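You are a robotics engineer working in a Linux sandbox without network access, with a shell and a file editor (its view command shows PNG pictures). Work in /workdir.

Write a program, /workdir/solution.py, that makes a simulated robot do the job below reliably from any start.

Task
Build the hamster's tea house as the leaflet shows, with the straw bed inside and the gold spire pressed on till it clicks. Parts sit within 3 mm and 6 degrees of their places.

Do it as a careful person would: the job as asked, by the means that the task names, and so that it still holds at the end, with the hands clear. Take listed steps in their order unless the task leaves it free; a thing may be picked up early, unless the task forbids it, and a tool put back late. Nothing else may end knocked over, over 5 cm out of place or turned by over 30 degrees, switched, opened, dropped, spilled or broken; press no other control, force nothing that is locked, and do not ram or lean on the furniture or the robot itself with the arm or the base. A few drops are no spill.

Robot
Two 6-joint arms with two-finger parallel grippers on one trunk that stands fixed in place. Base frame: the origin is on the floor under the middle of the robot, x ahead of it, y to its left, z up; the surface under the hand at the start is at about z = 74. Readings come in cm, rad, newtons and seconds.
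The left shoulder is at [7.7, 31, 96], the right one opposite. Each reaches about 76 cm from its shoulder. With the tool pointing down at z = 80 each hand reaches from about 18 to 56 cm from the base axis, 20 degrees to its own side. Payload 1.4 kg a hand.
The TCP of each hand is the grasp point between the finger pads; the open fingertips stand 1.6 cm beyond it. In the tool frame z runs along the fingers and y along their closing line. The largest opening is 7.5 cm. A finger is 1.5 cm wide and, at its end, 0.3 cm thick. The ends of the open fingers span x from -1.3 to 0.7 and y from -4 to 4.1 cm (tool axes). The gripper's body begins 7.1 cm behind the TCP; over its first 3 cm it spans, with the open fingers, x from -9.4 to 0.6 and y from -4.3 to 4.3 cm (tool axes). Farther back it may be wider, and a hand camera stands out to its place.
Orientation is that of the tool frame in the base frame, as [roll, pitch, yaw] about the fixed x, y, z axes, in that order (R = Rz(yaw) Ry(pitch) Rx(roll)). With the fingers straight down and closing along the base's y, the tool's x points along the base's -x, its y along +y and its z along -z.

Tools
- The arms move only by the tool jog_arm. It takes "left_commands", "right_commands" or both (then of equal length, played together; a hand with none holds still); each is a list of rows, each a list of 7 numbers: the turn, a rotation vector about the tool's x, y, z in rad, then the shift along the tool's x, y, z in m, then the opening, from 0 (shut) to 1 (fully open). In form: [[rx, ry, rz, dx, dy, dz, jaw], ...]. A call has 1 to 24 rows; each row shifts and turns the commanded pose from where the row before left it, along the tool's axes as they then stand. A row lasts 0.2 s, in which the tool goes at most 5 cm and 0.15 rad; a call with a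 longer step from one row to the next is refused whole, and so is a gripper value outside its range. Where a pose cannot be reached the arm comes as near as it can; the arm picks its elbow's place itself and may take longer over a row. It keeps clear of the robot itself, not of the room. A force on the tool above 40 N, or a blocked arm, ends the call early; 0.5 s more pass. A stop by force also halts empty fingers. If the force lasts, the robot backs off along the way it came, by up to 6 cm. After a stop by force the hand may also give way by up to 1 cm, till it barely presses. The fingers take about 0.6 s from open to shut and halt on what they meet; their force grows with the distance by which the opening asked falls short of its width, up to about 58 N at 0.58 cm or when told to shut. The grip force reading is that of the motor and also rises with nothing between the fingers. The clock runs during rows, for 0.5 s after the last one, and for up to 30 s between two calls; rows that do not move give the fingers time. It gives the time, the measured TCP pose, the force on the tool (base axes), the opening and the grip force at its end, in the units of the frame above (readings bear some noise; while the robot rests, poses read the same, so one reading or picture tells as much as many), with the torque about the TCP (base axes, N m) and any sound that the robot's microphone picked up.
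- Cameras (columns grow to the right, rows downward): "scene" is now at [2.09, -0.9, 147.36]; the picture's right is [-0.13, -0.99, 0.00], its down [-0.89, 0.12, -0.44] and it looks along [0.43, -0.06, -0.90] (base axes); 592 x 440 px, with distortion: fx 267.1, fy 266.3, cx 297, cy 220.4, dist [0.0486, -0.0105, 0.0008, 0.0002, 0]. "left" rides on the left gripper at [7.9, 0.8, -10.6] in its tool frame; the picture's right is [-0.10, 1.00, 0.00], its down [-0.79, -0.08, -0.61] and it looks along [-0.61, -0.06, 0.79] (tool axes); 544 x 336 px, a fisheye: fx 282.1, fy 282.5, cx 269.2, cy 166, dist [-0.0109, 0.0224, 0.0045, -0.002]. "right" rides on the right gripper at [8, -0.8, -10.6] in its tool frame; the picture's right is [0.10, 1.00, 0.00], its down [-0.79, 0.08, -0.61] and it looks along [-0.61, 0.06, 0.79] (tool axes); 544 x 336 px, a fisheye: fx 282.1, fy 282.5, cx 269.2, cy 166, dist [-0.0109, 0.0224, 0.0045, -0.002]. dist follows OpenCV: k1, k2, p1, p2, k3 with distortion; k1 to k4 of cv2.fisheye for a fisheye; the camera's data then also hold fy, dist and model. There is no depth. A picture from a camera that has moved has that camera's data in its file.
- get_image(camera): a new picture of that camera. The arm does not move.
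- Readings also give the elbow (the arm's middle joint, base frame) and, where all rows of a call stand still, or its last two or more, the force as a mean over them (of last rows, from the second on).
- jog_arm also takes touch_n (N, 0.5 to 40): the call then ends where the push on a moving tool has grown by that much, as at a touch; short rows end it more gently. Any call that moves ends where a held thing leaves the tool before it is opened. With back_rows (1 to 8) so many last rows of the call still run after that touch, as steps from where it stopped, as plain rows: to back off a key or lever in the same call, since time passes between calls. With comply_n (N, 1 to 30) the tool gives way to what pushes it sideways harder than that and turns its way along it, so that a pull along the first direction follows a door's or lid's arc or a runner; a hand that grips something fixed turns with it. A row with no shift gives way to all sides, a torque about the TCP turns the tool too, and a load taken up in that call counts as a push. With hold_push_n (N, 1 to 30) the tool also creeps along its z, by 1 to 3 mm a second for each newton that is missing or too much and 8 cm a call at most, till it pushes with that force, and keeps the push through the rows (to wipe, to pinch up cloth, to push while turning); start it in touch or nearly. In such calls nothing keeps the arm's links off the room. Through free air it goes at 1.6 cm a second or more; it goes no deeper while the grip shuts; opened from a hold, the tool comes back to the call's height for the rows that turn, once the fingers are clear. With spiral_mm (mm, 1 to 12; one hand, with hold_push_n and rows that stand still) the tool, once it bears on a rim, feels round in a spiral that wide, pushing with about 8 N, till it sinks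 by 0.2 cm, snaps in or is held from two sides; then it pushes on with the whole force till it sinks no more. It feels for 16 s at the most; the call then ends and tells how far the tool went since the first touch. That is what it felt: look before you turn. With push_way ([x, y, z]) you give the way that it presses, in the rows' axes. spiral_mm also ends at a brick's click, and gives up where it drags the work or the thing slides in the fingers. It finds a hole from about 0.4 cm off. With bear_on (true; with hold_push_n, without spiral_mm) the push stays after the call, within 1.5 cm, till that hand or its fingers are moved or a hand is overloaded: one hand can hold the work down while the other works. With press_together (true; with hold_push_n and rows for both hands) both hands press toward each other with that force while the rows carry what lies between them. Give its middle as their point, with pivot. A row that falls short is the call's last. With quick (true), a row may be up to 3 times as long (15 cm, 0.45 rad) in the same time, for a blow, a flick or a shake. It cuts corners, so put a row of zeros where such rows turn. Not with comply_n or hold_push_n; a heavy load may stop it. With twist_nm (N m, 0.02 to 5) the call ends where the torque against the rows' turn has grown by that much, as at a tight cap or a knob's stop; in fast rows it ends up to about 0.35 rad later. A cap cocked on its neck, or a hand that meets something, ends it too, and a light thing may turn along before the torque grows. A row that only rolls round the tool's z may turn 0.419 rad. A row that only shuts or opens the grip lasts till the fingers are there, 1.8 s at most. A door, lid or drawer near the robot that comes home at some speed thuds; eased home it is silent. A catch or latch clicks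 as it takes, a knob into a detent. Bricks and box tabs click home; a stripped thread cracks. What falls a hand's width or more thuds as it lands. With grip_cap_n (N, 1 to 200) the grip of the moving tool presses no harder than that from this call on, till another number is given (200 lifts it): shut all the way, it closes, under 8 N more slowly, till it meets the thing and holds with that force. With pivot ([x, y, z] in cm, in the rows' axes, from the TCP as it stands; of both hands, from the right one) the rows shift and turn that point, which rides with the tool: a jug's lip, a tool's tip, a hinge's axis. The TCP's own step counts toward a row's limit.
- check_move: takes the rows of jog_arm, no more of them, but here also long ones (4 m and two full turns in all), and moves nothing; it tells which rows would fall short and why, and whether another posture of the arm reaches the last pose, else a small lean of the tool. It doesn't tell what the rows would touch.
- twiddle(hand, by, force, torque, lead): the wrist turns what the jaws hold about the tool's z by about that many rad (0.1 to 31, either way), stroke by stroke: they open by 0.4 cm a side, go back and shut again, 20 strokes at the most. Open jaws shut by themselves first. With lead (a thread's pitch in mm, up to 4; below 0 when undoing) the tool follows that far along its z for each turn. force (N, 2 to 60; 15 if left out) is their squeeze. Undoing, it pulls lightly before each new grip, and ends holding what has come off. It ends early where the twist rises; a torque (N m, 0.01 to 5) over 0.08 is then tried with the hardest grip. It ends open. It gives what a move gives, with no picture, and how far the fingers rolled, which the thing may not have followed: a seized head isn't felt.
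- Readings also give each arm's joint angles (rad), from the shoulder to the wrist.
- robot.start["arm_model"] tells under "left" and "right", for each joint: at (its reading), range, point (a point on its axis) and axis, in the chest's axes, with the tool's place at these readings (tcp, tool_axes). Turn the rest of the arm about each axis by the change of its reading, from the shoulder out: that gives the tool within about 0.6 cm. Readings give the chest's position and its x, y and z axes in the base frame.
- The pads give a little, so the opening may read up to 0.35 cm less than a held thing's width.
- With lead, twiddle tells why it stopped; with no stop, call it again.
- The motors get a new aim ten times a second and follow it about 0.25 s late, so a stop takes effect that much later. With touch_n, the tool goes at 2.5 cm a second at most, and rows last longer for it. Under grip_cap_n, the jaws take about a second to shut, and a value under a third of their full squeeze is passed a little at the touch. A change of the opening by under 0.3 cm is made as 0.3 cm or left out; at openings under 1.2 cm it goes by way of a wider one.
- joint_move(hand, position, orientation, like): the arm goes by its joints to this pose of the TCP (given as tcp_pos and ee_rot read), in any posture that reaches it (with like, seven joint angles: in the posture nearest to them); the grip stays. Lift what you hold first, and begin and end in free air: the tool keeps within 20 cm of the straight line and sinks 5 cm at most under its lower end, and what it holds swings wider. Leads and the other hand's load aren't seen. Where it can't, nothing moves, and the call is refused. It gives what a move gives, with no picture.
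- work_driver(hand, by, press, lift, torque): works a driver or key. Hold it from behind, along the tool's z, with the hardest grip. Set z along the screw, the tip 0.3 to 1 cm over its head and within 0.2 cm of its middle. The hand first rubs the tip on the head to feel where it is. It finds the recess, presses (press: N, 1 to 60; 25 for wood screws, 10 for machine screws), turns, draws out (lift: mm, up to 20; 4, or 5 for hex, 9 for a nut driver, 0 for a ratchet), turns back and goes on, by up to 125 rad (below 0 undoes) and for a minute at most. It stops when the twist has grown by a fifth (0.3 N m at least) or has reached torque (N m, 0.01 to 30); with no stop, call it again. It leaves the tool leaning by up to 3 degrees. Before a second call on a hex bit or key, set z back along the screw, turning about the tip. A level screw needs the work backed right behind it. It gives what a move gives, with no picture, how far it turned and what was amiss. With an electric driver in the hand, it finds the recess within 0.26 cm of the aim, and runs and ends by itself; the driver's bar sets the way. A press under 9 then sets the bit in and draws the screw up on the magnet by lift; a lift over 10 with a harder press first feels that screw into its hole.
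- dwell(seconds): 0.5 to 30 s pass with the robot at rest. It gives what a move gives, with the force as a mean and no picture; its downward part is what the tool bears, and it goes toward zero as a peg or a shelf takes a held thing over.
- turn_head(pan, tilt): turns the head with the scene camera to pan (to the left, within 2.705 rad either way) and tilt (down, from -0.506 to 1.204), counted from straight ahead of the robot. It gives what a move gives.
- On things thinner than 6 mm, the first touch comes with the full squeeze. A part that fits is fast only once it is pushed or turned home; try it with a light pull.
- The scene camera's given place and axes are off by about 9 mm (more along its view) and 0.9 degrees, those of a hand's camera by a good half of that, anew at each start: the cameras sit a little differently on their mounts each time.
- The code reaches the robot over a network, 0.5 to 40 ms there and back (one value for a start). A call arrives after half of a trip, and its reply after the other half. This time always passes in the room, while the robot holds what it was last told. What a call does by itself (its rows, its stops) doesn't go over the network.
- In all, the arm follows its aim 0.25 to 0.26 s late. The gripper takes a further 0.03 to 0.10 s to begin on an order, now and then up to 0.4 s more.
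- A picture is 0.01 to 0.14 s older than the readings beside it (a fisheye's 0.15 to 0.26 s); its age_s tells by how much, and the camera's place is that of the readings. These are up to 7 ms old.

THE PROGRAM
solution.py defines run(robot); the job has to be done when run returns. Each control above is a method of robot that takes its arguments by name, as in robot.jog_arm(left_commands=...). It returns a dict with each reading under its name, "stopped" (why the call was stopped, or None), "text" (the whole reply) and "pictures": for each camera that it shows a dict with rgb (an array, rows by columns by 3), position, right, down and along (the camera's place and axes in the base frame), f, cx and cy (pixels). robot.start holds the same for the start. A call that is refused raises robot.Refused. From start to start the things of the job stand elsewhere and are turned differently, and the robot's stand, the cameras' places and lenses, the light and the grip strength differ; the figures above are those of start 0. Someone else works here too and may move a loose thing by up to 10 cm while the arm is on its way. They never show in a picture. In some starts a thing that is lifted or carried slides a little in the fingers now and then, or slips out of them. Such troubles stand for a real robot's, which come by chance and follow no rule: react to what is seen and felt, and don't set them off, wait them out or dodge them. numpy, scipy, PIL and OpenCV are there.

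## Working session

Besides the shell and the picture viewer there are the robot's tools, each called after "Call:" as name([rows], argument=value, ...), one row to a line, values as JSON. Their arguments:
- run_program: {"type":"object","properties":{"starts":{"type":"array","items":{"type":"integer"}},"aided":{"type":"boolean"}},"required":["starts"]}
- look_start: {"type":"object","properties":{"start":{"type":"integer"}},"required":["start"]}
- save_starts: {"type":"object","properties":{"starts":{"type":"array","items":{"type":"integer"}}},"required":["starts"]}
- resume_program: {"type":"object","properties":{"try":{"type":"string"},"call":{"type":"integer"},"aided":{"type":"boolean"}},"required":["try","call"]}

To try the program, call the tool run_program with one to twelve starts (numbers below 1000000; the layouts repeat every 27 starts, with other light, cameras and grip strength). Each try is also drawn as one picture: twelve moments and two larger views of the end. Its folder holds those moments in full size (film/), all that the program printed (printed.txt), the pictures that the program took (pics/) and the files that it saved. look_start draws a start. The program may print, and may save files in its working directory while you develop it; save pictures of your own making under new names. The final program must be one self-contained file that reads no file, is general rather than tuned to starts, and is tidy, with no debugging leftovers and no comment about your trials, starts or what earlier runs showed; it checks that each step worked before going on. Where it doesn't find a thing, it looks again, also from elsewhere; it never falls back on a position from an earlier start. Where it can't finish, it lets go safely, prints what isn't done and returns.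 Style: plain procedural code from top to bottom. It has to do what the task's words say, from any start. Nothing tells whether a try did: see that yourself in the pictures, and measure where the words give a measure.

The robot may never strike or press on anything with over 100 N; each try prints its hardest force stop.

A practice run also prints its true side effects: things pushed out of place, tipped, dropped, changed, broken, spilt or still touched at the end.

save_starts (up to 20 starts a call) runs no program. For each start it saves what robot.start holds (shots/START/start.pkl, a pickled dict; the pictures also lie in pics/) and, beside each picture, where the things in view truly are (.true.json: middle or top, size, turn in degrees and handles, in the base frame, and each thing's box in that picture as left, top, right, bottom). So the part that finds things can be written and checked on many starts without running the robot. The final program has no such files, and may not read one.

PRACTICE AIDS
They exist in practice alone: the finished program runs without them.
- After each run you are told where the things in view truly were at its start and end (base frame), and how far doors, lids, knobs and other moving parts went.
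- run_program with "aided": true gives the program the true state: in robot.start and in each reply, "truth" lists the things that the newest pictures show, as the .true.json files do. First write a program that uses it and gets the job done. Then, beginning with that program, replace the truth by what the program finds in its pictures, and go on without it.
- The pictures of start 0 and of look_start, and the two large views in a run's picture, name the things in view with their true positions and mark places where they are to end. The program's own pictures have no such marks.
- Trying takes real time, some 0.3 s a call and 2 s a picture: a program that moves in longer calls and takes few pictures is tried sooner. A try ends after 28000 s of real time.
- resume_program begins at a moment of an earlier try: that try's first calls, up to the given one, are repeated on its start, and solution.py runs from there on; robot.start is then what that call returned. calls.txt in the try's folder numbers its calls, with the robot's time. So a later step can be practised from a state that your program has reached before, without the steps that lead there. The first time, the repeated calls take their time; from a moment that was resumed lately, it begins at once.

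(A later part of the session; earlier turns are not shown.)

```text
 4	gold-spir [49.8, -31.5, 76.4] y-72 t90; point-roof [35.2, -17.4, 78.2] y-180; red-stor [42.5, -40.0, 76.9] y-72 t37; straw-bloc [31.1, 2.4, 75.8] y-162 t24; tea-floo [47.3, 1.0, 76.4] y-90; veran-rail [44.8, -31.5, 77.5] y-90; veran-rail [39.3, -31.5, 7
 5	gold-spir [52.7, -29.3, 74.6] y98 t108; point-roof [32.2, -10.4, 78.2] y106; red-stor [45.8, -23.7, 77.5] y29; straw-bloc [26.5, 7.8, 75.9] y-4 t30; tea-floo [42.3, 11.0, 76.4] y-90; veran-rail [39.8, -21.5, 77.5] y-90; veran-rail [34.3, -21.5, 77.5] y-
 6	gold-spir [32.7, -36.0, 74.7] y-80 t90; point-roof [27.9, -11.7, 78.2] y-103; red-stor [46.2, -31.8, 77.5] y0; straw-bloc [27.4, 20.8, 76.3] y-70; tea-floo [42.3, 6.0, 76.4] y-90; veran-rail [39.8, -26.5, 77.5] y-90; veran-rail [34.3, -26.5, 77.5] y-90;
 7	gold-spir [53.8, -33.6, 74.6] y-144 t108; point-roof [26.5, -22.9, 78.2] y10; red-stor [43.1, -45.0, 77.5] y-49; straw-bloc [21.8, 23.3, 76.1] y127 t29; tea-floo [37.3, -9.0, 76.4] y-90; veran-rail [34.8, -41.5, 77.5] y-90; veran-rail [29.3, -41.5, 77.5
 8	gold-spir [47.4, -31.6, 76.4] y-23 t90; point-roof [34.0, -10.8, 78.2] y-78; red-stor [33.1, -30.3, 77.5] y-155; straw-bloc [34.5, 8.0, 76.3] y-126; tea-floo [47.3, 6.0, 76.4] y-90; veran-rail [44.8, -26.5, 77.5] y-90; veran-rail [39.3, -26.5, 77.5] y-9
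 9	gold-spir [61.2, -40.0, 74.6] y-153 t108; point-roof [30.0, -21.5, 78.2] y-170; red-stor [44.6, -46.7, 76.5] y104 t90; straw-bloc [46.8, 8.8, 76.3] y95; tea-floo [42.3, -4.0, 76.4] y-90; veran-rail [39.8, -36.5, 77.5] y-90; veran-rail [34.3, -36.5, 77.5
10	gold-spir [34.2, -18.8, 76.4] y11 t90; point-roof [38.8, -25.5, 78.2] y-90; red-stor [42.5, -50.4, 76.7] y-82 t25; straw-bloc [33.9, 11.0, 76.3] y124; tea-floo [47.3, -9.0, 76.4] y-90; veran-rail [44.8, -41.5, 77.5] y-90; veran-rail [39.3, -41.5, 77.5] 
11	gold-spir [26.1, -1.6, 74.7] y-85 t90; point-roof [33.8, -10.5, 78.2] y-90; red-stor [47.2, -34.0, 77.2] y-25 t28; straw-bloc [28.5, 16.5, 76.3] y-63; tea-floo [42.3, 6.0, 76.4] y-90; veran-rail [39.8, -26.5, 77.5] y-90; veran-rail [34.3, -26.5, 77.5] y
12	gold-spir [33.3, -5.2, 76.4] y0 t90; point-roof [38.8, -20.5, 78.2] y-90; red-stor [59.4, -45.5, 76.7] y106 t20; straw-bloc [53.2, 34.6, 76.3] y5; tea-floo [47.3, -4.0, 76.4] y-90; veran-rail [44.8, -36.5, 77.5] y-90; veran-rail [39.3, -36.5, 77.5] y-90
13	gold-spir [39.0, -21.2, 76.4] y-18 t90; point-roof [29.8, -26.6, 78.2] y-9; red-stor [45.5, -47.8, 77.5] y-17; straw-bloc [42.4, 21.9, 76.3] y169; tea-floo [42.3, -9.0, 76.4] y-90; veran-rail [39.8, -41.5, 77.5] y-90; veran-rail [34.3, -41.5, 77.5] y-90
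14	gold-spir [62.5, 4.5, 76.4] y69 t90; point-roof [39.1, -12.1, 78.2] y21; red-stor [44.7, -35.1, 76.8] y55 t19; straw-bloc [37.5, 18.5, 76.3] y-23; tea-floo [47.3, 6.0, 76.4] y-90; veran-rail [44.8, -26.5, 77.5] y-90; veran-rail [39.3, -26.5, 77.5] y-90;
15	gold-spir [39.6, -14.9, 76.4] y-45 t90; point-roof [40.0, -5.7, 78.2] y-90; red-stor [61.4, -28.4, 77.0] y179 t22; straw-bloc [33.2, 35.0, 76.3] y97; veran-rail [44.8, -21.5, 77.5] y-90; veran-rail [39.3, -21.5, 77.5] y-90; wide-roof [53.5, -9.0, 77.1] 
16	gold-spir [35.8, -29.1, 76.4] y-54 t90; point-roof [35.4, -20.5, 78.2] y-114; red-stor [56.3, -45.2, 76.9] y68 t32; straw-bloc [33.1, 8.3, 76.3] y-166; tea-floo [47.3, -4.0, 76.4] y-90; veran-rail [44.8, -36.5, 77.5] y-90; veran-rail [39.3, -36.5, 77.5]
17	gold-spir [47.4, -32.5, 76.4] y-105 t90; point-roof [35.4, -10.2, 78.2] y-117; red-stor [53.3, -35.1, 76.8] y80 t24; straw-bloc [52.0, 24.6, 76.3] y-92; veran-rail [44.8, -26.5, 77.5] y-90; veran-rail [39.3, -26.5, 77.5] y-90; wide-roof [53.5, -14.0, 77
18	gold-spir [33.6, 3.9, 76.4] y63 t90; point-roof [33.8, -9.2, 78.2] y-134; red-stor [63.5, -29.8, 77.1] y-108 t28; straw-bloc [52.9, 20.3, 76.3] y175; veran-rail [44.8, -26.5, 77.5] y-90; veran-rail [39.3, -26.5, 77.5] y-90; wide-roof [53.5, -14.0, 77.1]
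19	gold-spir [54.6, -4.7, 76.4] y19 t90; point-roof [27.6, -40.2, 78.2] y-173; red-stor [36.7, -23.3, 77.5] y20; straw-bloc [28.2, -8.0, 76.3] y-98; tea-floo [42.3, -4.0, 76.4] y-90; veran-rail [39.8, -36.5, 77.5] y-90; veran-rail [34.3, -36.5, 77.5] y-90;
20	gold-spir [31.5, -9.8, 74.6] y-6 t108; point-roof [37.1, -17.6, 78.2] y171; red-stor [58.8, -37.5, 77.5] y-94; straw-bloc [60.5, -10.0, 76.3] y-90; veran-rail [44.8, -36.5, 77.5] y-90; veran-rail [39.3, -36.5, 77.5] y-90; wide-roof [53.5, -24.0, 77.1] y
21	gold-spir [54.7, -25.2, 76.4] y160 t90; point-roof [34.3, -27.2, 78.2] y110; red-stor [34.1, -38.0, 77.5] y153; straw-bloc [34.2, 17.8, 76.3] y-75; veran-rail [44.8, -41.5, 77.5] y-90; veran-rail [39.3, -41.5, 77.5] y-90; wide-roof [58.4, -41.9, 77.1] y
22	gold-spir [46.4, -32.4, 76.4] y146 t90; point-roof [37.9, -2.0, 78.2] y-88; red-stor [38.5, -19.6, 77.5] y-26; straw-bloc [38.5, 11.0, 76.3] y153; veran-rail [49.8, -26.5, 77.5] y-90; veran-rail [44.3, -26.5, 77.5] y-90; wide-roof [58.5, -14.0, 77.1] y-
23	gold-spir [27.9, -39.6, 76.4] y45 t90; point-roof [33.8, -20.5, 78.2] y-90; red-stor [48.0, -40.5, 77.5] y150; straw-bloc [46.0, 36.6, 75.7] y129 t20; tea-floo [42.3, -4.0, 76.4] y-90; veran-rail [39.8, -36.5, 77.5] y-90; veran-rail [34.3, -36.5, 77.5] 
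24	gold-spir [36.6, 7.5, 76.4] y4 t90; point-roof [38.8, -5.5, 78.2] y-90; red-stor [57.2, -26.9, 77.5] y75; straw-bloc [36.6, 24.5, 76.3] y-90; veran-rail [44.8, -21.5, 77.5] y-90; veran-rail [39.3, -21.5, 77.5] y-90; wide-roof [53.5, -9.0, 77.1] y-90
25	gold-spir [34.5, -37.1, 76.4] y-2 t90; point-roof [23.0, -25.3, 78.2] y-164; red-stor [34.5, -50.4, 76.7] y-172 t26; straw-bloc [22.7, -11.9, 76.3] y124; tea-floo [37.3, -9.0, 76.4] y-90; veran-rail [34.8, -41.5, 77.5] y-90; veran-rail [29.3, -41.5, 77.
26	gold-spir [35.4, 1.3, 76.4] y111 t90; point-roof [33.8, -5.5, 78.2] y-90; red-stor [29.5, -14.6, 77.5] y115; straw-bloc [28.5, 20.9, 76.3] y51; tea-floo [42.3, 11.0, 76.4] y-90; veran-rail [39.8, -21.5, 77.5] y-90; veran-rail [34.3, -21.5, 77.5] y-90; w
27	gold-spir [41.0, -28.4, 76.4] y-52 t90; point-roof [38.9, -1.6, 78.2] y0; red-stor [56.7, -26.6, 77.5] y-11; straw-bloc [52.6, 43.1, 76.3] y162; tea-floo [52.3, 6.0, 76.4] y-90; veran-rail [49.8, -26.5, 77.5] y-90; veran-rail [44.3, -26.5, 77.5] y-90; w
```

```bash
cd /workdir && ls -la . src && cat src/p1_geo.py
```

```text
.:
total 2080
drwxr-xr-x  8 agent agent    4096 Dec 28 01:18 .
drwxr-xr-x 22 root  root     4096 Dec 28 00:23 ..
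-rw-r--r--  1 agent agent    2799 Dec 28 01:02 T.pkl
-rw-r--r--  1 agent agent    7826 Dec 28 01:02 V.pkl
-rw-r--r--  1 agent agent    1808 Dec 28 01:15 an10.py
-rw-r--r--  1 agent agent    1459 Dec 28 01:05 an4.py
-rw-r--r--  1 agent agent     724 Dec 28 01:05 an5.py
-rw-r--r--  1 agent agent    1417 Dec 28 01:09 an6.py
-rw-r--r--  1 agent agent    1481 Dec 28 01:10 an7.py
-rw-r--r--  1 agent agent    1299 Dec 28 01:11 an8.py
-rw-r--r--  1 agent agent    1612 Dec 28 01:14 an9.py
-rw-r--r--  1 agent agent    1725 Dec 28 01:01 b1.py
-rw-r--r--  1 agent agent    1987 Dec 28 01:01 b2.py
-rw-r--r--  1 agent agent    1054 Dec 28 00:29 e1.py
-rw-r--r--  1 agent agent    1530 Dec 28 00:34 e2.py
-rw-r--r--  1 agent agent    2076 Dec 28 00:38 e3.py
-rw-r--r--  1 agent agent    1019 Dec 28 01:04 e4.py
-rw-r--r--  1 agent agent     821 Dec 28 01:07 e5.py
-rw-r--r--  1 agent agent     571 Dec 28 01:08 e6.py
-rw-r--r--  1 agent agent    2026 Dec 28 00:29 exlib.py
-rw-r--r--  1 agent agent    1120 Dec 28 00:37 fake.py
-rw-r--r--  1 agent agent     111 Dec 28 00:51 head.py
-rw-r--r--  1 agent agent    1590 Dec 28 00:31 kin.py
-rw-r--r--  1 agent agent    1891 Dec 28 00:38 kin2.py
-rw-r--r--  1 agent agent    3486 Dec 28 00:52 lab.py
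-rw-r--r--  1 agent agent 1907529 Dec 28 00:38 log.pkl
-rw-r--r--  1 agent agent   12029 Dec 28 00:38 log.txt
-rw-r--r--  1 agent agent    4315 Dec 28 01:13 mod.py
-rw-r--r--  1 agent agent     632 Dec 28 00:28 mont.py
-rw-r--r--  1 agent agent    2890 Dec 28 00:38 mot.py
-rw-r--r--  1 agent agent    1658 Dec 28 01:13 par.py
drwxr-xr-x  2 agent agent    4096 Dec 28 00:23 pics
-rw-r--r--  1 agent agent    1507 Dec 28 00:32 reach.py
-rw-r--r--  1 agent agent    1210 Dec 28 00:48 rect.py
drwxr-xr-x 12 agent agent    4096 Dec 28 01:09 runs
drwxr-xr-x 42 agent agent    4096 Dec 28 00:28 shots
-rw-r--r--  1 agent agent    1167 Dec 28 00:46 show.py
-rw-r--r--  1 agent agent    5352 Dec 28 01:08 solution.py
drwxr-xr-x  2 agent agent    4096 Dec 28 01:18 src
drwxr-xr-x  3 agent agent    4096 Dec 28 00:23 start0
-rw-r--r--  1 agent agent     756 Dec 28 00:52 t1.py
-rw-r--r--  1 agent agent    1163 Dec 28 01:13 t2.py
-rw-r--r--  1 agent agent     661 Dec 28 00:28 tl.py
-rw-r--r--  1 agent agent    1351 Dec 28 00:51 tri.py
drwxr-xr-x  2 agent agent    4096 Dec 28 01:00 v
-rw-r--r--  1 agent agent   15597 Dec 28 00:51 vis.py

src:
total 64
drwxr-xr-x 2 agent agent  4096 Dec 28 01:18 .
drwxr-xr-x 8 agent agent  4096 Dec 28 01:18 ..
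-rw-r--r-- 1 agent agent  3292 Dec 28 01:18 p1_geo.py
-rw-r--r-- 1 agent agent 16791 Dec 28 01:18 p2_vis.py
-rw-r--r-- 1 agent agent  6742 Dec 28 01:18 p3_kit.py
-rw-r--r-- 1 agent agent  9211 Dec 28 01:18 p4_arm.py
-rw-r--r-- 1 agent agent 10807 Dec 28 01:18 p5_plan.py
"""Builds the hamster's tea house.

Lengths are in cm. The board's frame has its origin on the mat under the middle of the house's floor, x away from
the robot and z up. Cameras and parts are located by fitting the edges of the kit's solids to the pictures.
"""
import cv2
import numpy as np
from scipy.ndimage import gaussian_filter1d
from scipy.spatial import ConvexHull
from scipy.spatial.distance import cdist
from scipy.spatial.transform import Rotation

X, Y, Z = np.eye(3)
DOWN = np.diag([-1.0, 1, -1])
S = {}  # the robot, its arms and what is known of the things on the table


# ---------------------------------------------------------------- turns and the arms' geometry

def rotm(turn):
    angle = np.linalg.norm(turn) + 1e-12
    x, y, z = np.asarray(turn) / angle
    cross = np.array([[0, -z, y], [z, 0, -x], [-y, x, 0]])
    return np.eye(3) + np.sin(angle) * cross + (1 - np.cos(angle)) * cross @ cross


def rotv(R):
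    return Rotation.from_matrix(R).as_rotvec()


def rx(a):
    return np.array([[1, 0, 0], [0, np.cos(a), -np.sin(a)], [0, np.sin(a), np.cos(a)]])


def ry(a):
    return np.array([[np.cos(a), 0, np.sin(a)], [0, 1, 0], [-np.sin(a), 0, np.cos(a)]])


def rz(a):
    return np.array([[np.cos(a), -np.sin(a), 0], [np.sin(a), np.cos(a), 0], [0, 0, 1]])


def unit(vector):
    return vector / (np.linalg.norm(vector) + 1e-12)


def degrees_between(a, b):
    return np.degrees(np.arccos(np.clip(unit(a) @ unit(b), -1, 1)))


def chain(outer, inner):
    """The pose (R, t) that is `inner` in the frame of `outer`."""
    return outer[0] @ inner[0], outer[0] @ inner[1] + outer[1]


def undo(pose):
    return pose[0].T, -pose[0].T @ pose[1]


def lifted(pose, height):
    return pose[0], pose[1] + height * Z


UPPER, FORE, CRANK, WRIST, TIP = 26.4, np.hypot(24.5, 6), np.arctan2(6, 24.5), 7.4, np.array([4.4, 0, 16.63])
Q_LOW = np.array([-2.5, -1.5, 0.45, -1.53, -1.5, -2.05])
Q_HIGH = np.array([2.5, 2.05, 3.0, 1.53, 1.5, 2.05])


def links(q):
    """Shoulder, elbow, the two wrist joints and the TCP from the arm's foot, with the wrist's and the tool's axes."""
    pan = rz(q[0])
    shoulder = 2 * pan[:, 0]
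    elbow = shoulder + UPPER * pan @ ry(q[1])[:, 2]
    pitch_joint = elbow + FORE * pan @ ry(q[1] + q[2] - CRANK)[:, 2]
    wrist = pan @ ry(q[1] + q[2] + q[3] - np.pi)
    yaw_joint = pitch_joint - WRIST * wrist[:, 2]
    R = wrist @ rx(q[4]) @ rz(q[5]) @ DOWN
    return shoulder, elbow, pitch_joint, yaw_joint, yaw_joint + R @ TIP, wrist, R


def forward(q):
    *_, t, _, R = links(q)
    return R, t


def inverse(R, t):
    """Joint angles for a tool pose, and how much farther the arm could stretch."""
    w = t - R @ TIP
    pan = np.arctan2(w[1], w[0])
    M = rz(-pan) @ R @ DOWN
    pitch = np.arctan2(M[0, 2], M[2, 2])
    out, up = np.hypot(w[0], w[1]) - 2 + WRIST * np.sin(pitch), w[2] + WRIST * np.cos(pitch)
    span = np.hypot(out, up)
    elbow = np.arccos(np.clip((span ** 2 - UPPER ** 2 - FORE ** 2) / (2 * UPPER * FORE), -1, 1))
    lean = np.arctan2(out, up) - np.arctan2(FORE * np.sin(elbow), UPPER + FORE * np.cos(elbow))
    q = [pan, lean, elbow + CRANK, pitch + np.pi - lean - elbow - CRANK,
         -np.arcsin(np.clip(M[1, 2], -1, 1)), np.arctan2(M[1, 0], M[1, 1])]
    return np.array(q), UPPER + FORE - span
```

```bash
cd /workdir && cat src/p2_vis.py src/p3_kit.py
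```

```text
# ---------------------------------------------------------------- solids and rays

ANY, GREEN, WOOD, RED, DARK, GREY, GOLD, STRAW, BROWN, MOSS, HAND = range(11)


def box(x0, x1, y0, y1, z0, z1):
    return np.array([[x, y, z] for x in (x0, x1) for y in (y0, y1) for z in (z0, z1)], float)


def stack(*levels, at=(0, 0)):
    """Corners of a solid with rectangular sections (half x, half y, z)."""
    return np.array([[at[0] + i * a, at[1] + j * b, z] for a, b, z in levels for i in (-1, 1) for j in (-1, 1)], float)


def lathe(*levels, at=(0, 0), n=16):
    """Corners of a solid with round sections (radius, z)."""
    turn = (np.arange(n) + 0.5) * 2 * np.pi / n
    return np.array([[at[0] + r * np.cos(a), at[1] + r * np.sin(a), z] for r, z in levels for a in turn])


def shape(pieces):
    """Planes and edges of convex pieces (corners, colour); a colour may be given per axis."""
    planes, colours, edges, sides, first = [], [], [], [], 0
    for corners, colour in pieces:
        hull = ConvexHull(corners)
        eq = hull.equations
        face = np.argmax(np.abs(eq[:, None] - eq[None]).max(2) < 1e-4, axis=1)
        own = eq[np.unique(face)]
        planes.append(own)
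        colours.append(np.broadcast_to(colour, 3)[np.abs(own[:, :3]).argmax(1)])
        for i, near in enumerate(hull.neighbors):
            for k, j in enumerate(near):
                if face[i] < face[j]:
                    edges.append(np.delete(hull.simplices[i], k) + first)
                    sides.append([eq[i, :3], eq[j, :3]])
        first += len(corners)
    return dict(points=np.vstack([corners for corners, _ in pieces]), edges=np.array(edges), sides=np.array(sides),
                planes=planes, colours=colours, faces=np.vstack(planes), first=np.cumsum([0] + [len(p) for p in planes[:-1]]),
                lo=np.array([c.min(0) for c, _ in pieces]), hi=np.array([c.max(0) for c, _ in pieces]))


def outside(model, points):
    """How far at least each point lies outside a model."""
    beyond = points @ model['faces'][:, :3].T + model['faces'][:, 3]
    return np.maximum.reduceat(beyond, model['first'], axis=1).min(1)


def skin(model, spacing):
    """Points spread over a model's edges and faces."""
    points = [np.linspace(a, b, int(np.linalg.norm(b - a) / spacing) + 2) for a, b in model['points'][model['edges']]]
    for lo, hi, planes in zip(model['lo'], model['hi'], model['planes']):
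        grid = np.meshgrid(*[np.linspace(a, b, int((b - a) / spacing) + 2) for a, b in zip(lo, hi)])
        grid = np.stack(grid, -1).reshape(-1, 3)
        depth = (grid @ planes[:, :3].T + planes[:, 3]).max(1)
        points.append(grid[(depth < 1e-6) & (depth > -0.7 * spacing)])
    points = np.vstack(points)
    return points[np.unique(np.round(points / (0.6 * spacing)), axis=0, return_index=True)[1]]


def node(R=None, t=(0, 0, 0), model=None, parent=None):
    """A thing or a camera with its pose, in the board's frame or in its parent's."""
    return dict(R=np.eye(3) if R is None else np.array(R), t=np.array(t, float), model=model, parent=parent)


def world(thing):
    own = thing['R'], thing['t']
    return own if thing['parent'] is None else chain(world(thing['parent']), own)


def attach(thing, parent):
    """Makes a thing ride on another, or on none, without moving it."""
    thing['R'], thing['t'] = world(thing) if parent is None else chain(undo(world(parent)), world(thing))
    thing['parent'] = parent


def slab(eye, rays, lo, hi):
    """Which rays pass through which boxes."""
    with np.errstate(divide='ignore', invalid='ignore'):
        a, b = (lo - eye)[None] / rays[:, None], (hi - eye)[None] / rays[:, None]
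    return np.maximum(np.minimum(a, b).max(2), 0) <= np.maximum(a, b).min(2)


def cast(things, eye, rays):
    """Distance, colour, normal and thing's number of what each ray meets first."""
    far, colour = np.full(len(rays), 1e3), np.zeros(len(rays), int)
    normal, which = np.zeros((len(rays), 3)), np.full(len(rays), -1)
    for number, thing in enumerate(things):
        R, t = world(thing)
        m, e, d = thing['model'], (eye - t) @ R, rays @ R
        near = np.flatnonzero(slab(e, d, m['lo'].min(0)[None], m['hi'].max(0)[None])[:, 0])
        through = slab(e, d[near], m['lo'], m['hi'])
        for k in np.flatnonzero(through.any(0)):
            i, planes = near[through[:, k]], m['planes'][k]
            slope = d[i] @ planes[:, :3].T + 1e-12
            reach = -(planes[:, :3] @ e + planes[:, 3]) / slope
            enter = np.where(slope < 0, reach, -1e9)
            face, dist = enter.argmax(1), enter.max(1)
            hit = (dist > 0) & (dist <= np.where(slope > 0, reach, 1e9).min(1)) & (dist < far[i])
            i, face = i[hit], face[hit]
            far[i], colour[i], which[i] = dist[hit], m['colours'][k][face], number
            normal[i] = planes[face, :3] @ R.T
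    return far, colour, normal, which


# ---------------------------------------------------------------- cameras and colours

def bend(lens, angle):
    """Picture radius, in focal lengths, of a ray at this angle from the camera's axis."""
    k = lens['dist']
    if lens['model'] == 'fisheye':
        return angle * (1 + k[0] * angle ** 2 + k[1] * angle ** 4 + k[2] * angle ** 6 + k[3] * angle ** 8)
    r = np.tan(np.minimum(angle, 1.1))
    return r * (1 + k[0] * r ** 2 + k[1] * r ** 4)


def project(view, points):
    R, t = world(view)
    local, lens = (points - t) @ R, view['lens']
    r = np.hypot(local[..., 0], local[..., 1]) + 1e-9
    scale = bend(lens, np.minimum(np.arctan2(r, local[..., 2]), 1.5)) / r
    return local[..., :2] * scale[..., None] * [lens['f'], lens['fy']] + [lens['cx'], lens['cy']]


def rays_of(view, pixels):
    lens = view['lens']
    flat = (np.asarray(pixels, float) - [lens['cx'], lens['cy']]) / [lens['f'], lens['fy']]
    r = np.hypot(flat[..., 0], flat[..., 1]) + 1e-9
    table = np.linspace(0, 1.5 if lens['model'] == 'fisheye' else 1.1, 600)
    angle = np.interp(r, bend(lens, table), table)
    local = np.concatenate([flat * (np.sin(angle) / r)[..., None], np.cos(angle)[..., None]], -1)
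    return local @ world(view)[0].T


def inside(view, pixels, margin=3):
    rows, columns = view['rgb'].shape[:2]
    return ((pixels >= margin) & (pixels <= [columns - 1 - margin, rows - 1 - margin])).all(-1)


def lookup(image, pixels):
    pixels = pixels.astype(np.float32)
    return cv2.remap(image, pixels[..., 0], pixels[..., 1], cv2.INTER_LINEAR, borderMode=cv2.BORDER_REPLICATE)


def ramp(value, zero, one):
    return np.clip((value - zero) / (one - zero), 0, 1)


def colour_maps(rgb):
    """How well each pixel fits each of the kit's colours, from 0 to 1."""
    r, g, b = np.moveaxis(cv2.GaussianBlur(rgb, (0, 0), 0.7), 2, 0)
    warm, blue, light = np.log((r + 8) / (g + 8)), np.log((b + 8) / (g + 8)), np.maximum(r, g)
    maps = np.zeros((HAND + 1,) + r.shape, np.float32)
    maps[GREEN] = ramp(warm, -0.08, -0.22) * ramp(blue, -0.62, -0.45)
    maps[WOOD] = ramp(warm, -0.06, 0.03) * ramp(warm, 0.62, 0.42) * ramp(blue, -0.12, -0.25) * ramp(light, 35, 75)
    maps[RED] = ramp(warm, 0.5, 0.9)
    maps[DARK] = ramp(light, 100, 45) * (1 - maps[GREEN])
    maps[GREY] = ramp(np.abs(warm - 0.04), 0.25, 0.13) * ramp(np.abs(blue), 0.35, 0.2) * ramp(light, 190, 150)
    maps[GOLD] = ramp(blue, -0.6, -0.95) * ramp(warm, 0.1, 0.2) * ramp(warm, 0.8, 0.6)
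    maps[STRAW] = ramp(blue, -0.45, -0.65) * ramp(warm, 0.16, 0.08) * ramp(warm, -0.25, -0.12)
    maps[BROWN] = ramp(warm, 0.3, 0.5) * ramp(warm, 1.2, 0.9)
    maps[MOSS] = ramp(warm, -0.15, -0.35) * ramp(blue, -0.35, -0.55)
    maps[HAND] = ramp(light, 105, 70) * ramp(warm, -0.25, -0.1) * ramp(warm, 0.7, 0.5)
    return maps


# ---------------------------------------------------------------- fitting edges

def outline(view, things, wanted, spacing=4.0):
    """Points on the visible edges of the wanted things, with their normals in the picture and the colours beside them."""
    eye, parts = world(view)[1], []
    for number, thing in enumerate(things):
        if not any(thing is w for w in wanted):
            continue
        R, t = world(thing)
        m = thing['model']
        a, b = (m['points'][m['edges'][:, k]] @ R.T + t for k in (0, 1))
        facing = np.einsum('ekc,ec->ek', m['sides'] @ R.T, eye - a) > 0
        sharp = (m['sides'][:, 0] * m['sides'][:, 1]).sum(1) < 0.88
        seen = np.flatnonzero(facing.any(1) & (sharp | ~facing.all(1)))
        curve = project(view, a[seen, None] + (b - a)[seen, None] * np.linspace(0, 1, 5)[:, None])
        length = np.linalg.norm(np.diff(curve, axis=1), axis=2).sum(1)
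        count = np.where(length > 1.5, np.clip(np.round(length / spacing), 1, 60), 0).astype(int)
        edge = np.repeat(seen, count)
        share = (np.arange(count.sum()) - np.repeat(np.cumsum(count) - count, count) + 0.5) / np.repeat(count, count)
        parts.append((a[edge] + (b - a)[edge] * share[:, None], (b - a)[edge], np.full(len(edge), number), edge, share))
    point, along, number, edge, share = (np.concatenate(column) for column in zip(*parts))
    pixel = project(view, point)
    tangent = project(view, point + along * 1e-3) - pixel
    tangent /= np.linalg.norm(tangent, axis=1)[:, None] + 1e-12
    lines = dict(point=point, number=number, edge=edge, share=share, pixel=pixel, normal=tangent[:, ::-1] * [1, -1])
    lines = {key: value[inside(view, pixel, 4)] for key, value in lines.items()}
    steps = np.array([-0.4, 0.4, -1.8, 1.8, -4.5, 4.5])
    probes = lines['pixel'][:, None] + lines['normal'][:, None] * steps[:, None]
    far, colour, normal, which = cast(things, eye, rays_of(view, probes.reshape(-1, 2)))
    far, colour, which = (v.reshape(-1, 6) for v in (far, colour, which))
    normal = normal.reshape(-1, 6, 3)
    depth = np.linalg.norm(lines['point'] - eye, axis=1)[:, None]
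    own = (which[:, :2] == lines['number'][:, None]) & (np.abs(far[:, :2] - depth) < 0.25 + 0.01 * depth)
    differ = ((colour[:, 0] != colour[:, 1]) | ((normal[:, 0] * normal[:, 1]).sum(1) < 0.88)
              | (np.abs(far[:, 0] - far[:, 1]) > 0.5))
    keep = own.any(1) & (far[:, :2] > depth - 0.6).all(1) & differ & (colour[:, :2] == colour[:, 2:4]).all(1)
    keep &= (colour != HAND).all(1) | (own & (colour[:, :2] == HAND)).any(1)
    lines['colour'] = colour[:, :2]
    return {key: value[keep] for key, value in lines.items()}


def edge_scores(view, lines, reach):
    """For each line, how much each half-pixel step along it looks like its edge, and the edge's finer place there."""
    steps = np.arange(-2 * reach - 4, 2 * reach + 5) / 2
    normal = lines['normal'][:, None]
    pixels = lines['pixel'][:, None] + normal * steps[:, None]
    profile = sum(lookup(view['rgb'], pixels + normal[..., ::-1] * [k, -k]) for k in (-1, 0, 1)) / 3
    profile = gaussian_filter1d(profile, 1.0, axis=1)
    slope = np.linalg.norm(profile[:, 2:] - profile[:, :-2], axis=2)
    before, here, after = slope[:, 2:-4], slope[:, 3:-3], slope[:, 4:-2]
    finer = steps[4:-4] + 0.25 * np.clip((before - after) / np.minimum(before - 2 * here + after, -1e-6), -1, 1)
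    strength = ramp(here / (profile[:, 4:-4].max(2) + 25), 0.03, 0.16) * (here >= before) * (here > after)
    change = np.zeros_like(here)
    for colour in range(1, HAND + 1):
        for side, sign in ((0, 1), (1, -1)):
            i = np.flatnonzero(lines['colour'][:, side] == colour)
            if len(i):
                fits = lookup(view['maps'][colour], pixels[i])
                change[i] += sign * (fits[:, :-8] - fits[:, 8:])
    change[(lines['colour'] != ANY).all(1)] *= 0.65
    change[lines['colour'][:, 0] == lines['colour'][:, 1]] = 0.15
    return strength * np.clip(change, 0, 1) * inside(view, pixels[:, 4:-4], 2), finer


def loosen(thing, shift, turn, pivot=(0, 0, 0)):
    """Lets a fit move a thing by about this much (cm, degrees; along its own axes) round a pivot of its own."""
    spread = np.r_[np.broadcast_to(shift, 3), np.radians(np.broadcast_to(turn, 3))]
    thing['prior'] = (thing['R'].copy(), thing['t'].copy(), np.array(pivot, float), spread)
    thing['step'] = np.zeros(6)
    return thing


def set_step(thing, step):
    R, t, pivot, spread = thing['prior']
    turn = rotm(step[3:] * spread[3:])
    thing['step'], thing['R'], thing['t'] = step, R @ turn, t + R @ (step[:3] * spread[:3] + pivot - turn @ pivot)


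def carries(carrier, thing):
    return thing is not None and (thing is carrier or carries(carrier, thing['parent']))


def line_slopes(view, things, lines, free):
    """How far each line's edge moves in the picture for a step of each free thing."""
    pull = np.stack([((project(view, lines['point'] + 1e-3 * axis) - lines['pixel']) * lines['normal']).sum(1)
                     for axis in np.eye(3)], 1) * 1e3
    blocks = []
    for mover in free:
        R, t = world(mover)
        _, _, pivot, spread = mover['prior']
        sign = np.array([carries(mover, thing) for thing in things], float)[lines['number']] - carries(mover, view)
        lever = lines['point'] - t - R @ pivot
        axes = R @ mover['R'].T @ mover['prior'][0]
        blocks.append(sign[:, None] * np.hstack([pull @ axes, np.cross(lever, pull) @ R]) * spread)
    return np.hstack(blocks)


def gather(jobs, free, reach, spacing):
    """Edge evidence of all jobs (view, things in it, things to use)."""
    found = []
    for job, (view, things, wanted) in enumerate(jobs):
        lines = outline(view, things, wanted, spacing)
        if len(lines['point']):
            lines['score'], lines['finer'] = edge_scores(view, lines, reach)
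            lines['slopes'] = line_slopes(view, things, lines, free)
            lines['job'] = np.full(len(lines['point']), job)
            found.append(lines)
    return {key: np.concatenate([lines[key] for lines in found]) for key in found[0]} if found else None


def search(lines, start, reach):
    """The step that brings most lines onto edges, by narrowing random trials."""
    dice = np.random.default_rng(0)
    pick = dice.permutation(np.flatnonzero(lines['colour'][:, 0] != lines['colour'][:, 1]))[:500]
    if len(pick) < 6:
        return np.zeros_like(start)
    slopes, rows = lines['slopes'][pick], np.arange(len(pick))
    size = len(start)
    mean = np.zeros(size)
    cover = np.linalg.inv(np.eye(size) + slopes.T @ slopes / len(pick) / (0.45 * reach) ** 2)
    for blur in np.geomspace(max(reach / 5, 1.5), 1.0, 6):
        smooth = np.pad(gaussian_filter1d(lines['score'][pick], 2 * blur, axis=1, mode='constant'), ((0, 0), (1, 1)))
        smooth = np.minimum(smooth * 5 * blur, 1)
        trials = mean + dice.standard_normal((900, size)) @ np.linalg.cholesky(cover + 1e-9 * np.eye(size)).T
        at = np.clip(np.round(2 * (trials @ slopes.T + reach)) + 1, 0, smooth.shape[1] - 1).astype(int)
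        merit = smooth[rows, at].mean(1) - 0.004 * ((trials + start) ** 2).sum(1)
        best = trials[np.argsort(-merit)[:45]]
        mean, cover = best.mean(0), 1.2 * np.cov(best.T) + 0.03 * cover
    return mean


def settle(lines, start, step, widths):
    """Weighted least squares onto the nearest good edge of each line."""
    slopes, rows = lines['slopes'], np.arange(len(lines['slopes']))
    for width in widths:
        miss = lines['finer'] - (slopes @ step)[:, None]
        weight = lines['score'] / (1 + (miss / width) ** 2) ** 2
        best = weight.argmax(1)
        weight = weight[rows, best] / max(width, 0.8) ** 2
        firm = slopes.T @ (slopes * weight[:, None]) + np.eye(len(start))
        step = np.linalg.solve(firm, slopes.T @ (weight * lines['finer'][rows, best]) - start)
    lines['miss'] = lines['finer'][rows, best] - slopes @ step
    lines['weight'] = weight
    lines['met'] = (lines['score'][rows, best] > 0.2) & (np.abs(lines['miss']) < 1.2)
    lines['clear'] = lines['colour'][:, 0] != lines['colour'][:, 1]
    return step, firm


def fit(jobs, free, reach=12, spacing=4.0):
    """Moves the free things till the models' edges lie on the pictures'. Gives the lines of the last round."""
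    lines = None
    for span in [r for r in (reach, reach // 2) if r > 5] + [4, 3]:
        lines = gather(jobs, free, span, spacing if span < 5 else 1.5 * spacing)
        if lines is None:
            break
        start = np.concatenate([thing['step'] for thing in free])
        step = search(lines, start, span) if span > 5 else np.zeros_like(start)
        step, firm = settle(lines, start, step, (2.5, 2, 1.5, 1.5) if span > 3 else (1.2, 1.0, 0.8, 0.8))
        cover = np.linalg.inv(firm)
        for k, thing in enumerate(free):
            set_step(thing, (start + step)[6 * k:6 * k + 6])
            thing['cover'] = cover[6 * k:6 * k + 6, 6 * k:6 * k + 6] * np.outer(thing['prior'][3], thing['prior'][3])
    return lines


# ---------------------------------------------------------------- the kit

SIGNS = (-1, 1)
MAT, TABLE_TOP = (15.0, 39.0), -1.7
POST_HOLDERS = [(11.8, 18 + 5.8 * k, 1.0) for k in range(4)]
PAPER_HOLDER, DOOR_HOLDER = (5.2, 30, 0), (-0.8, 21.5, 0)
WINDOW_HOLDERS, RAIL_HOLDERS = [(-8.2, 22.5, 0), (-8.2, 33.5, 0)], [(-2.5, -32.5, 0), (-8, -32.5, 0)]
FRONT, MIDDLE, BACK, SIDE, VERANDA, DECK = -2.7, 1.5, 5.7, 5.4, -6.7, 1.2


def hole(half, z, at):
    return stack((half, half, z - 0.01), (half, half, z + 0.003), at=at), DARK


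def board_model():
    """The mat with the floor's jig and the parts' holders."""
    pieces = [(box(-MAT[0], MAT[0], -MAT[1], MAT[1], TABLE_TOP, 0), GREEN)]
    slots = ([(at, 4.2, 0.24) for at in (PAPER_HOLDER, DOOR_HOLDER)] + [(at, 2.5, 0.24) for at in WINDOW_HOLDERS]
             + [(at, 2.3, 0.35) for at in RAIL_HOLDERS])
    for s in SIGNS:
        pieces += [(box(s * 7.76, s * 8.94, -2.4, 2.4, 0, 1), WOOD), (box(-2.4, 2.4, s * 7.66, s * 8.84, 0, 1), WOOD)]
        for (x, y, _), half, gap in slots:
            pieces.append((box(x + s * gap, x + s * (gap + 0.5), y - half, y + half, 0, 1.07), WOOD))
    for at in POST_HOLDERS:
        pieces += [(stack((1.3, 1.3, 0), (1.3, 1.3, 0.96), at=at), WOOD), hole(0.5, 0.96, at)]
    return shape(pieces)


def floor_model():
    pieces = [(box(-7.7, 7.7, -7.6, 7.6, 0, DECK), (DARK, DARK, WOOD))]
    for s in SIGNS:
        pieces += [hole(0.51, DECK, (x, s * SIDE)) for x in (FRONT, BACK)]
        pieces += [hole(0.32, DECK, (VERANDA, s * y)) for y in (3.3, 6.7)]
        pieces += [(box(MIDDLE + s * 2.3, MIDDLE + s * 2.7, -3.3, 3.3, DECK, 1.5), WOOD),
                   (box(MIDDLE - 2.3, MIDDLE + 2.3, s * 2.9, s * 3.3, DECK, 1.5), WOOD)]
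    return shape(pieces)


def post_model():
    """A post stands on its shoulder, at z = 0."""
    corner = np.vstack([box(0.23, 0.9, 0.23, 0.9, 0, 6.9), box(0.37, 0.9, 0.37, 0.9, 6.9, 7.2)[1::2]])
    return shape([(corner * [i, j, 1], RED) for i in SIGNS for j in SIGNS]
                 + [(stack((0.5, 0.5, 0), (0.5, 0.5, 6.9), (0.36, 0.36, 7.2)), (ANY, ANY, RED)),
                    (lathe((0.3, 7.2), (0.3, 8.05), (0.18, 8.2)), WOOD),
                    (stack((0.46, 0.46, 0), (0.46, 0.46, -0.8), (0.3, 0.3, -1)), WOOD)])


def wall_model(half):
    return shape([(box(-0.18, 0.18, -half, half, 0, 7.1), (WOOD, BROWN, BROWN))])


def rail_model():
    return shape([(box(-0.3, 0.3, -2.3, 2.3, 2.83, 3.6), RED), (box(-0.18, 0.18, -1.4, 1.4, 1.7, 2.1), RED)]
                 + [(stack((0.3, 0.3, 0), (0.3, 0.3, 2.83), at=(0, 1.7 * s)), RED) for s in SIGNS])


def wide_roof_model():
    return shape([(stack((6.9, 8.1, 0), (6.9, 8.1, 0.4), (5.6, 6.8, 1.2)), GREY),
                  (stack((2, 2, 1.2), (2, 2, 2.7), (1.8, 1.8, 2.9)), WOOD)]
                 + [(lathe((0.36, 1.19), (0.36, 1.203), at=(4.2 * i, SIDE * j), n=8), DARK) for i in SIGNS for j in SIGNS])


def storey_model():
    walls = [(box(2.04, 2.5, -2.5, 2.5, 0, 3.6) @ rz(k * np.pi / 2), RED) for k in range(4)]
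    panes = [(box(2.49, 2.51, s * 0.14, s * 1.57, 0.88, 2.72) @ rz(k * np.pi / 2), ANY) for k in range(4) for s in SIGNS]
    return shape(walls + panes)


def top_roof_model():
    return shape([(stack((1.8, 1.8, 0), (2, 2, 0.2), (2, 2, 0.8)), ANY),
                  (stack((4.2, 4.2, 0.8), (4.2, 4.2, 1.11), (1.06, 1.06, 2.82)), GREY),
                  (lathe((0.9, 2.82), (0.9, 4.2)), RED), (lathe((0.31, 4.2), (0.31, 4.95), (0.2, 5.1)), WOOD)])


def spire_model():
    return shape([(lathe((0.75, 0), (0.75, 1.4), (0.5, 2.2), (0.05, 3.2)), GOLD)])


def bed_model():
    return shape([(box(-2.2, 2.2, -2.8, 2.8, 0, 1.2), (MOSS, MOSS, STRAW))])


def kind(name, model, turns, depth, bites, grips, entry=0.0):
    """A sort of part, which looks alike in so many turns about its z. It goes `depth` deep into its seat and meets it
    first at its own height `entry`. A grip is a point, a closing axis, a width and a dislike; the fingertips reach
    beyond the point by one of the bites."""
    return dict(name=name, model=model, turns=turns, depth=depth, bites=bites, entry=entry * Z, skin=skin(model, 0.8),
                grips=[(np.array(point, float), axis, width) for point, axis, width, _ in grips],
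                dislikes=[grip[3] for grip in grips], middle=(model['lo'].min(0) + model['hi'].max(0)) / 2)


BED = kind('bed', bed_model(), 2, 0.3, (0.45, 0.3, 0.15),
           [((x, y, 1.0), axis, width, abs(x + y) / 2) for x, y, axis, width in
            [(0, y, X, 4.4) for y in (0, -1.2, 1.2)] + [(x, 0, Y, 5.6) for x in (0, -1, 1)]])
POST = kind('post', post_model(), 4, 1.0, (1.5, 0.6), [((0, 0, 5.4), axis, 1.8, 0) for axis in (X, Y)], entry=-1.0)
LONG_WALL = kind('wall', wall_model(4.85), 2, 7.2, (1.2,), [((0, y, 6.2), X, 0.36, abs(y) / 5) for y in (0, -1.5, 1.5)])
SHORT_WALL = kind('wall', wall_model(3.65), 2, 7.2, (1.2,), [((0, y, 6.2), X, 0.36, abs(y) / 5) for y in (0, -1, 1)])
RAIL = kind('railing', rail_model(), 2, 1.0, (1.0, 0.6), [((0, 0, 3.2), X, 0.6, 0), ((0, 0, 3.2), Y, 4.6, 2)])
WIDE_ROOF = kind('wide roof', wide_roof_model(), 2, 1.0, (0.7, 0.5, 0.3), [((0, 0, 2.3), axis, 4.0, 0) for axis in (X, Y)])
STOREY = kind('storey', storey_model(), 4, 1.7, (1.2, 0.6), [((0, 0, 2.2), axis, 5.0, 0) for axis in (X, Y)])
TOP_ROOF = kind('pointed roof', top_roof_model(), 4, 0.8, (0.6, 0.45, 0.3),
                [((0, 0, 3.7), rz(k * np.pi / 8)[0], 1.8, 0) for k in range(8)])
SPIRE = kind('spire', spire_model(), 24, 0.9, (0.45, 0.3), [((0, 0, 1.0), Y, 1.5, 0)])

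TABLE = shape([(box(-19, 62, -70, 60, -5, TABLE_TOP), ANY)])
ROOM = shape([(np.array([[x, y, z] for y in (-28, 36) for x, z in ((15.5, -2), (27, 27), (40, 27), (40, -2))]), ANY),
              (box(-80, 80, -90, -67, -2, 90), ANY)])  # where the leaflet may stand, and the room's wall
PLATFORM = shape([(box(-30, 16, -42, 42, 50, 90), ANY)])  # in the robot's frame


def finger_model(*levels, side):
    """A finger from sections (front x, back x, thickness, z) in the tool's frame, with the jaws shut."""
    sections = [[[x, 0, z], [back, 0, z], [x, side * thick, z], [back, side * thick / 2, z]] for x, back, thick, z in levels]
    return shape([(np.array(a + b), HAND) for a, b in zip(sections, sections[1:])])


FINGER_END = 1.55
FINGERS = [finger_model((0.7, -0.7, 0.12, FINGER_END), (0.7, -2.86, 0.68, -1.41), (0.87, -4.85, 1.95, -4.93), side=s)
           for s in SIGNS]
KNUCKLES = [finger_model((0.9, -7, 1.9, -4.9), (0.9, -9.2, 2.3, -5.8), (0.9, -9.2, 2.3, -6.7), side=s) for s in SIGNS]
PALM = shape([(box(-9.3, 0.6, -4.3, 4.3, -8.7, -6.7), HAND), (lathe((3, -8.7), (3, -19), at=(-4.4, 0), n=8), HAND)])
FINGER_SKIN = np.vstack([skin(FINGERS[1], 0.5), skin(KNUCKLES[1], 1.2)])
PALM_SKIN = skin(PALM, 1.5)
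```

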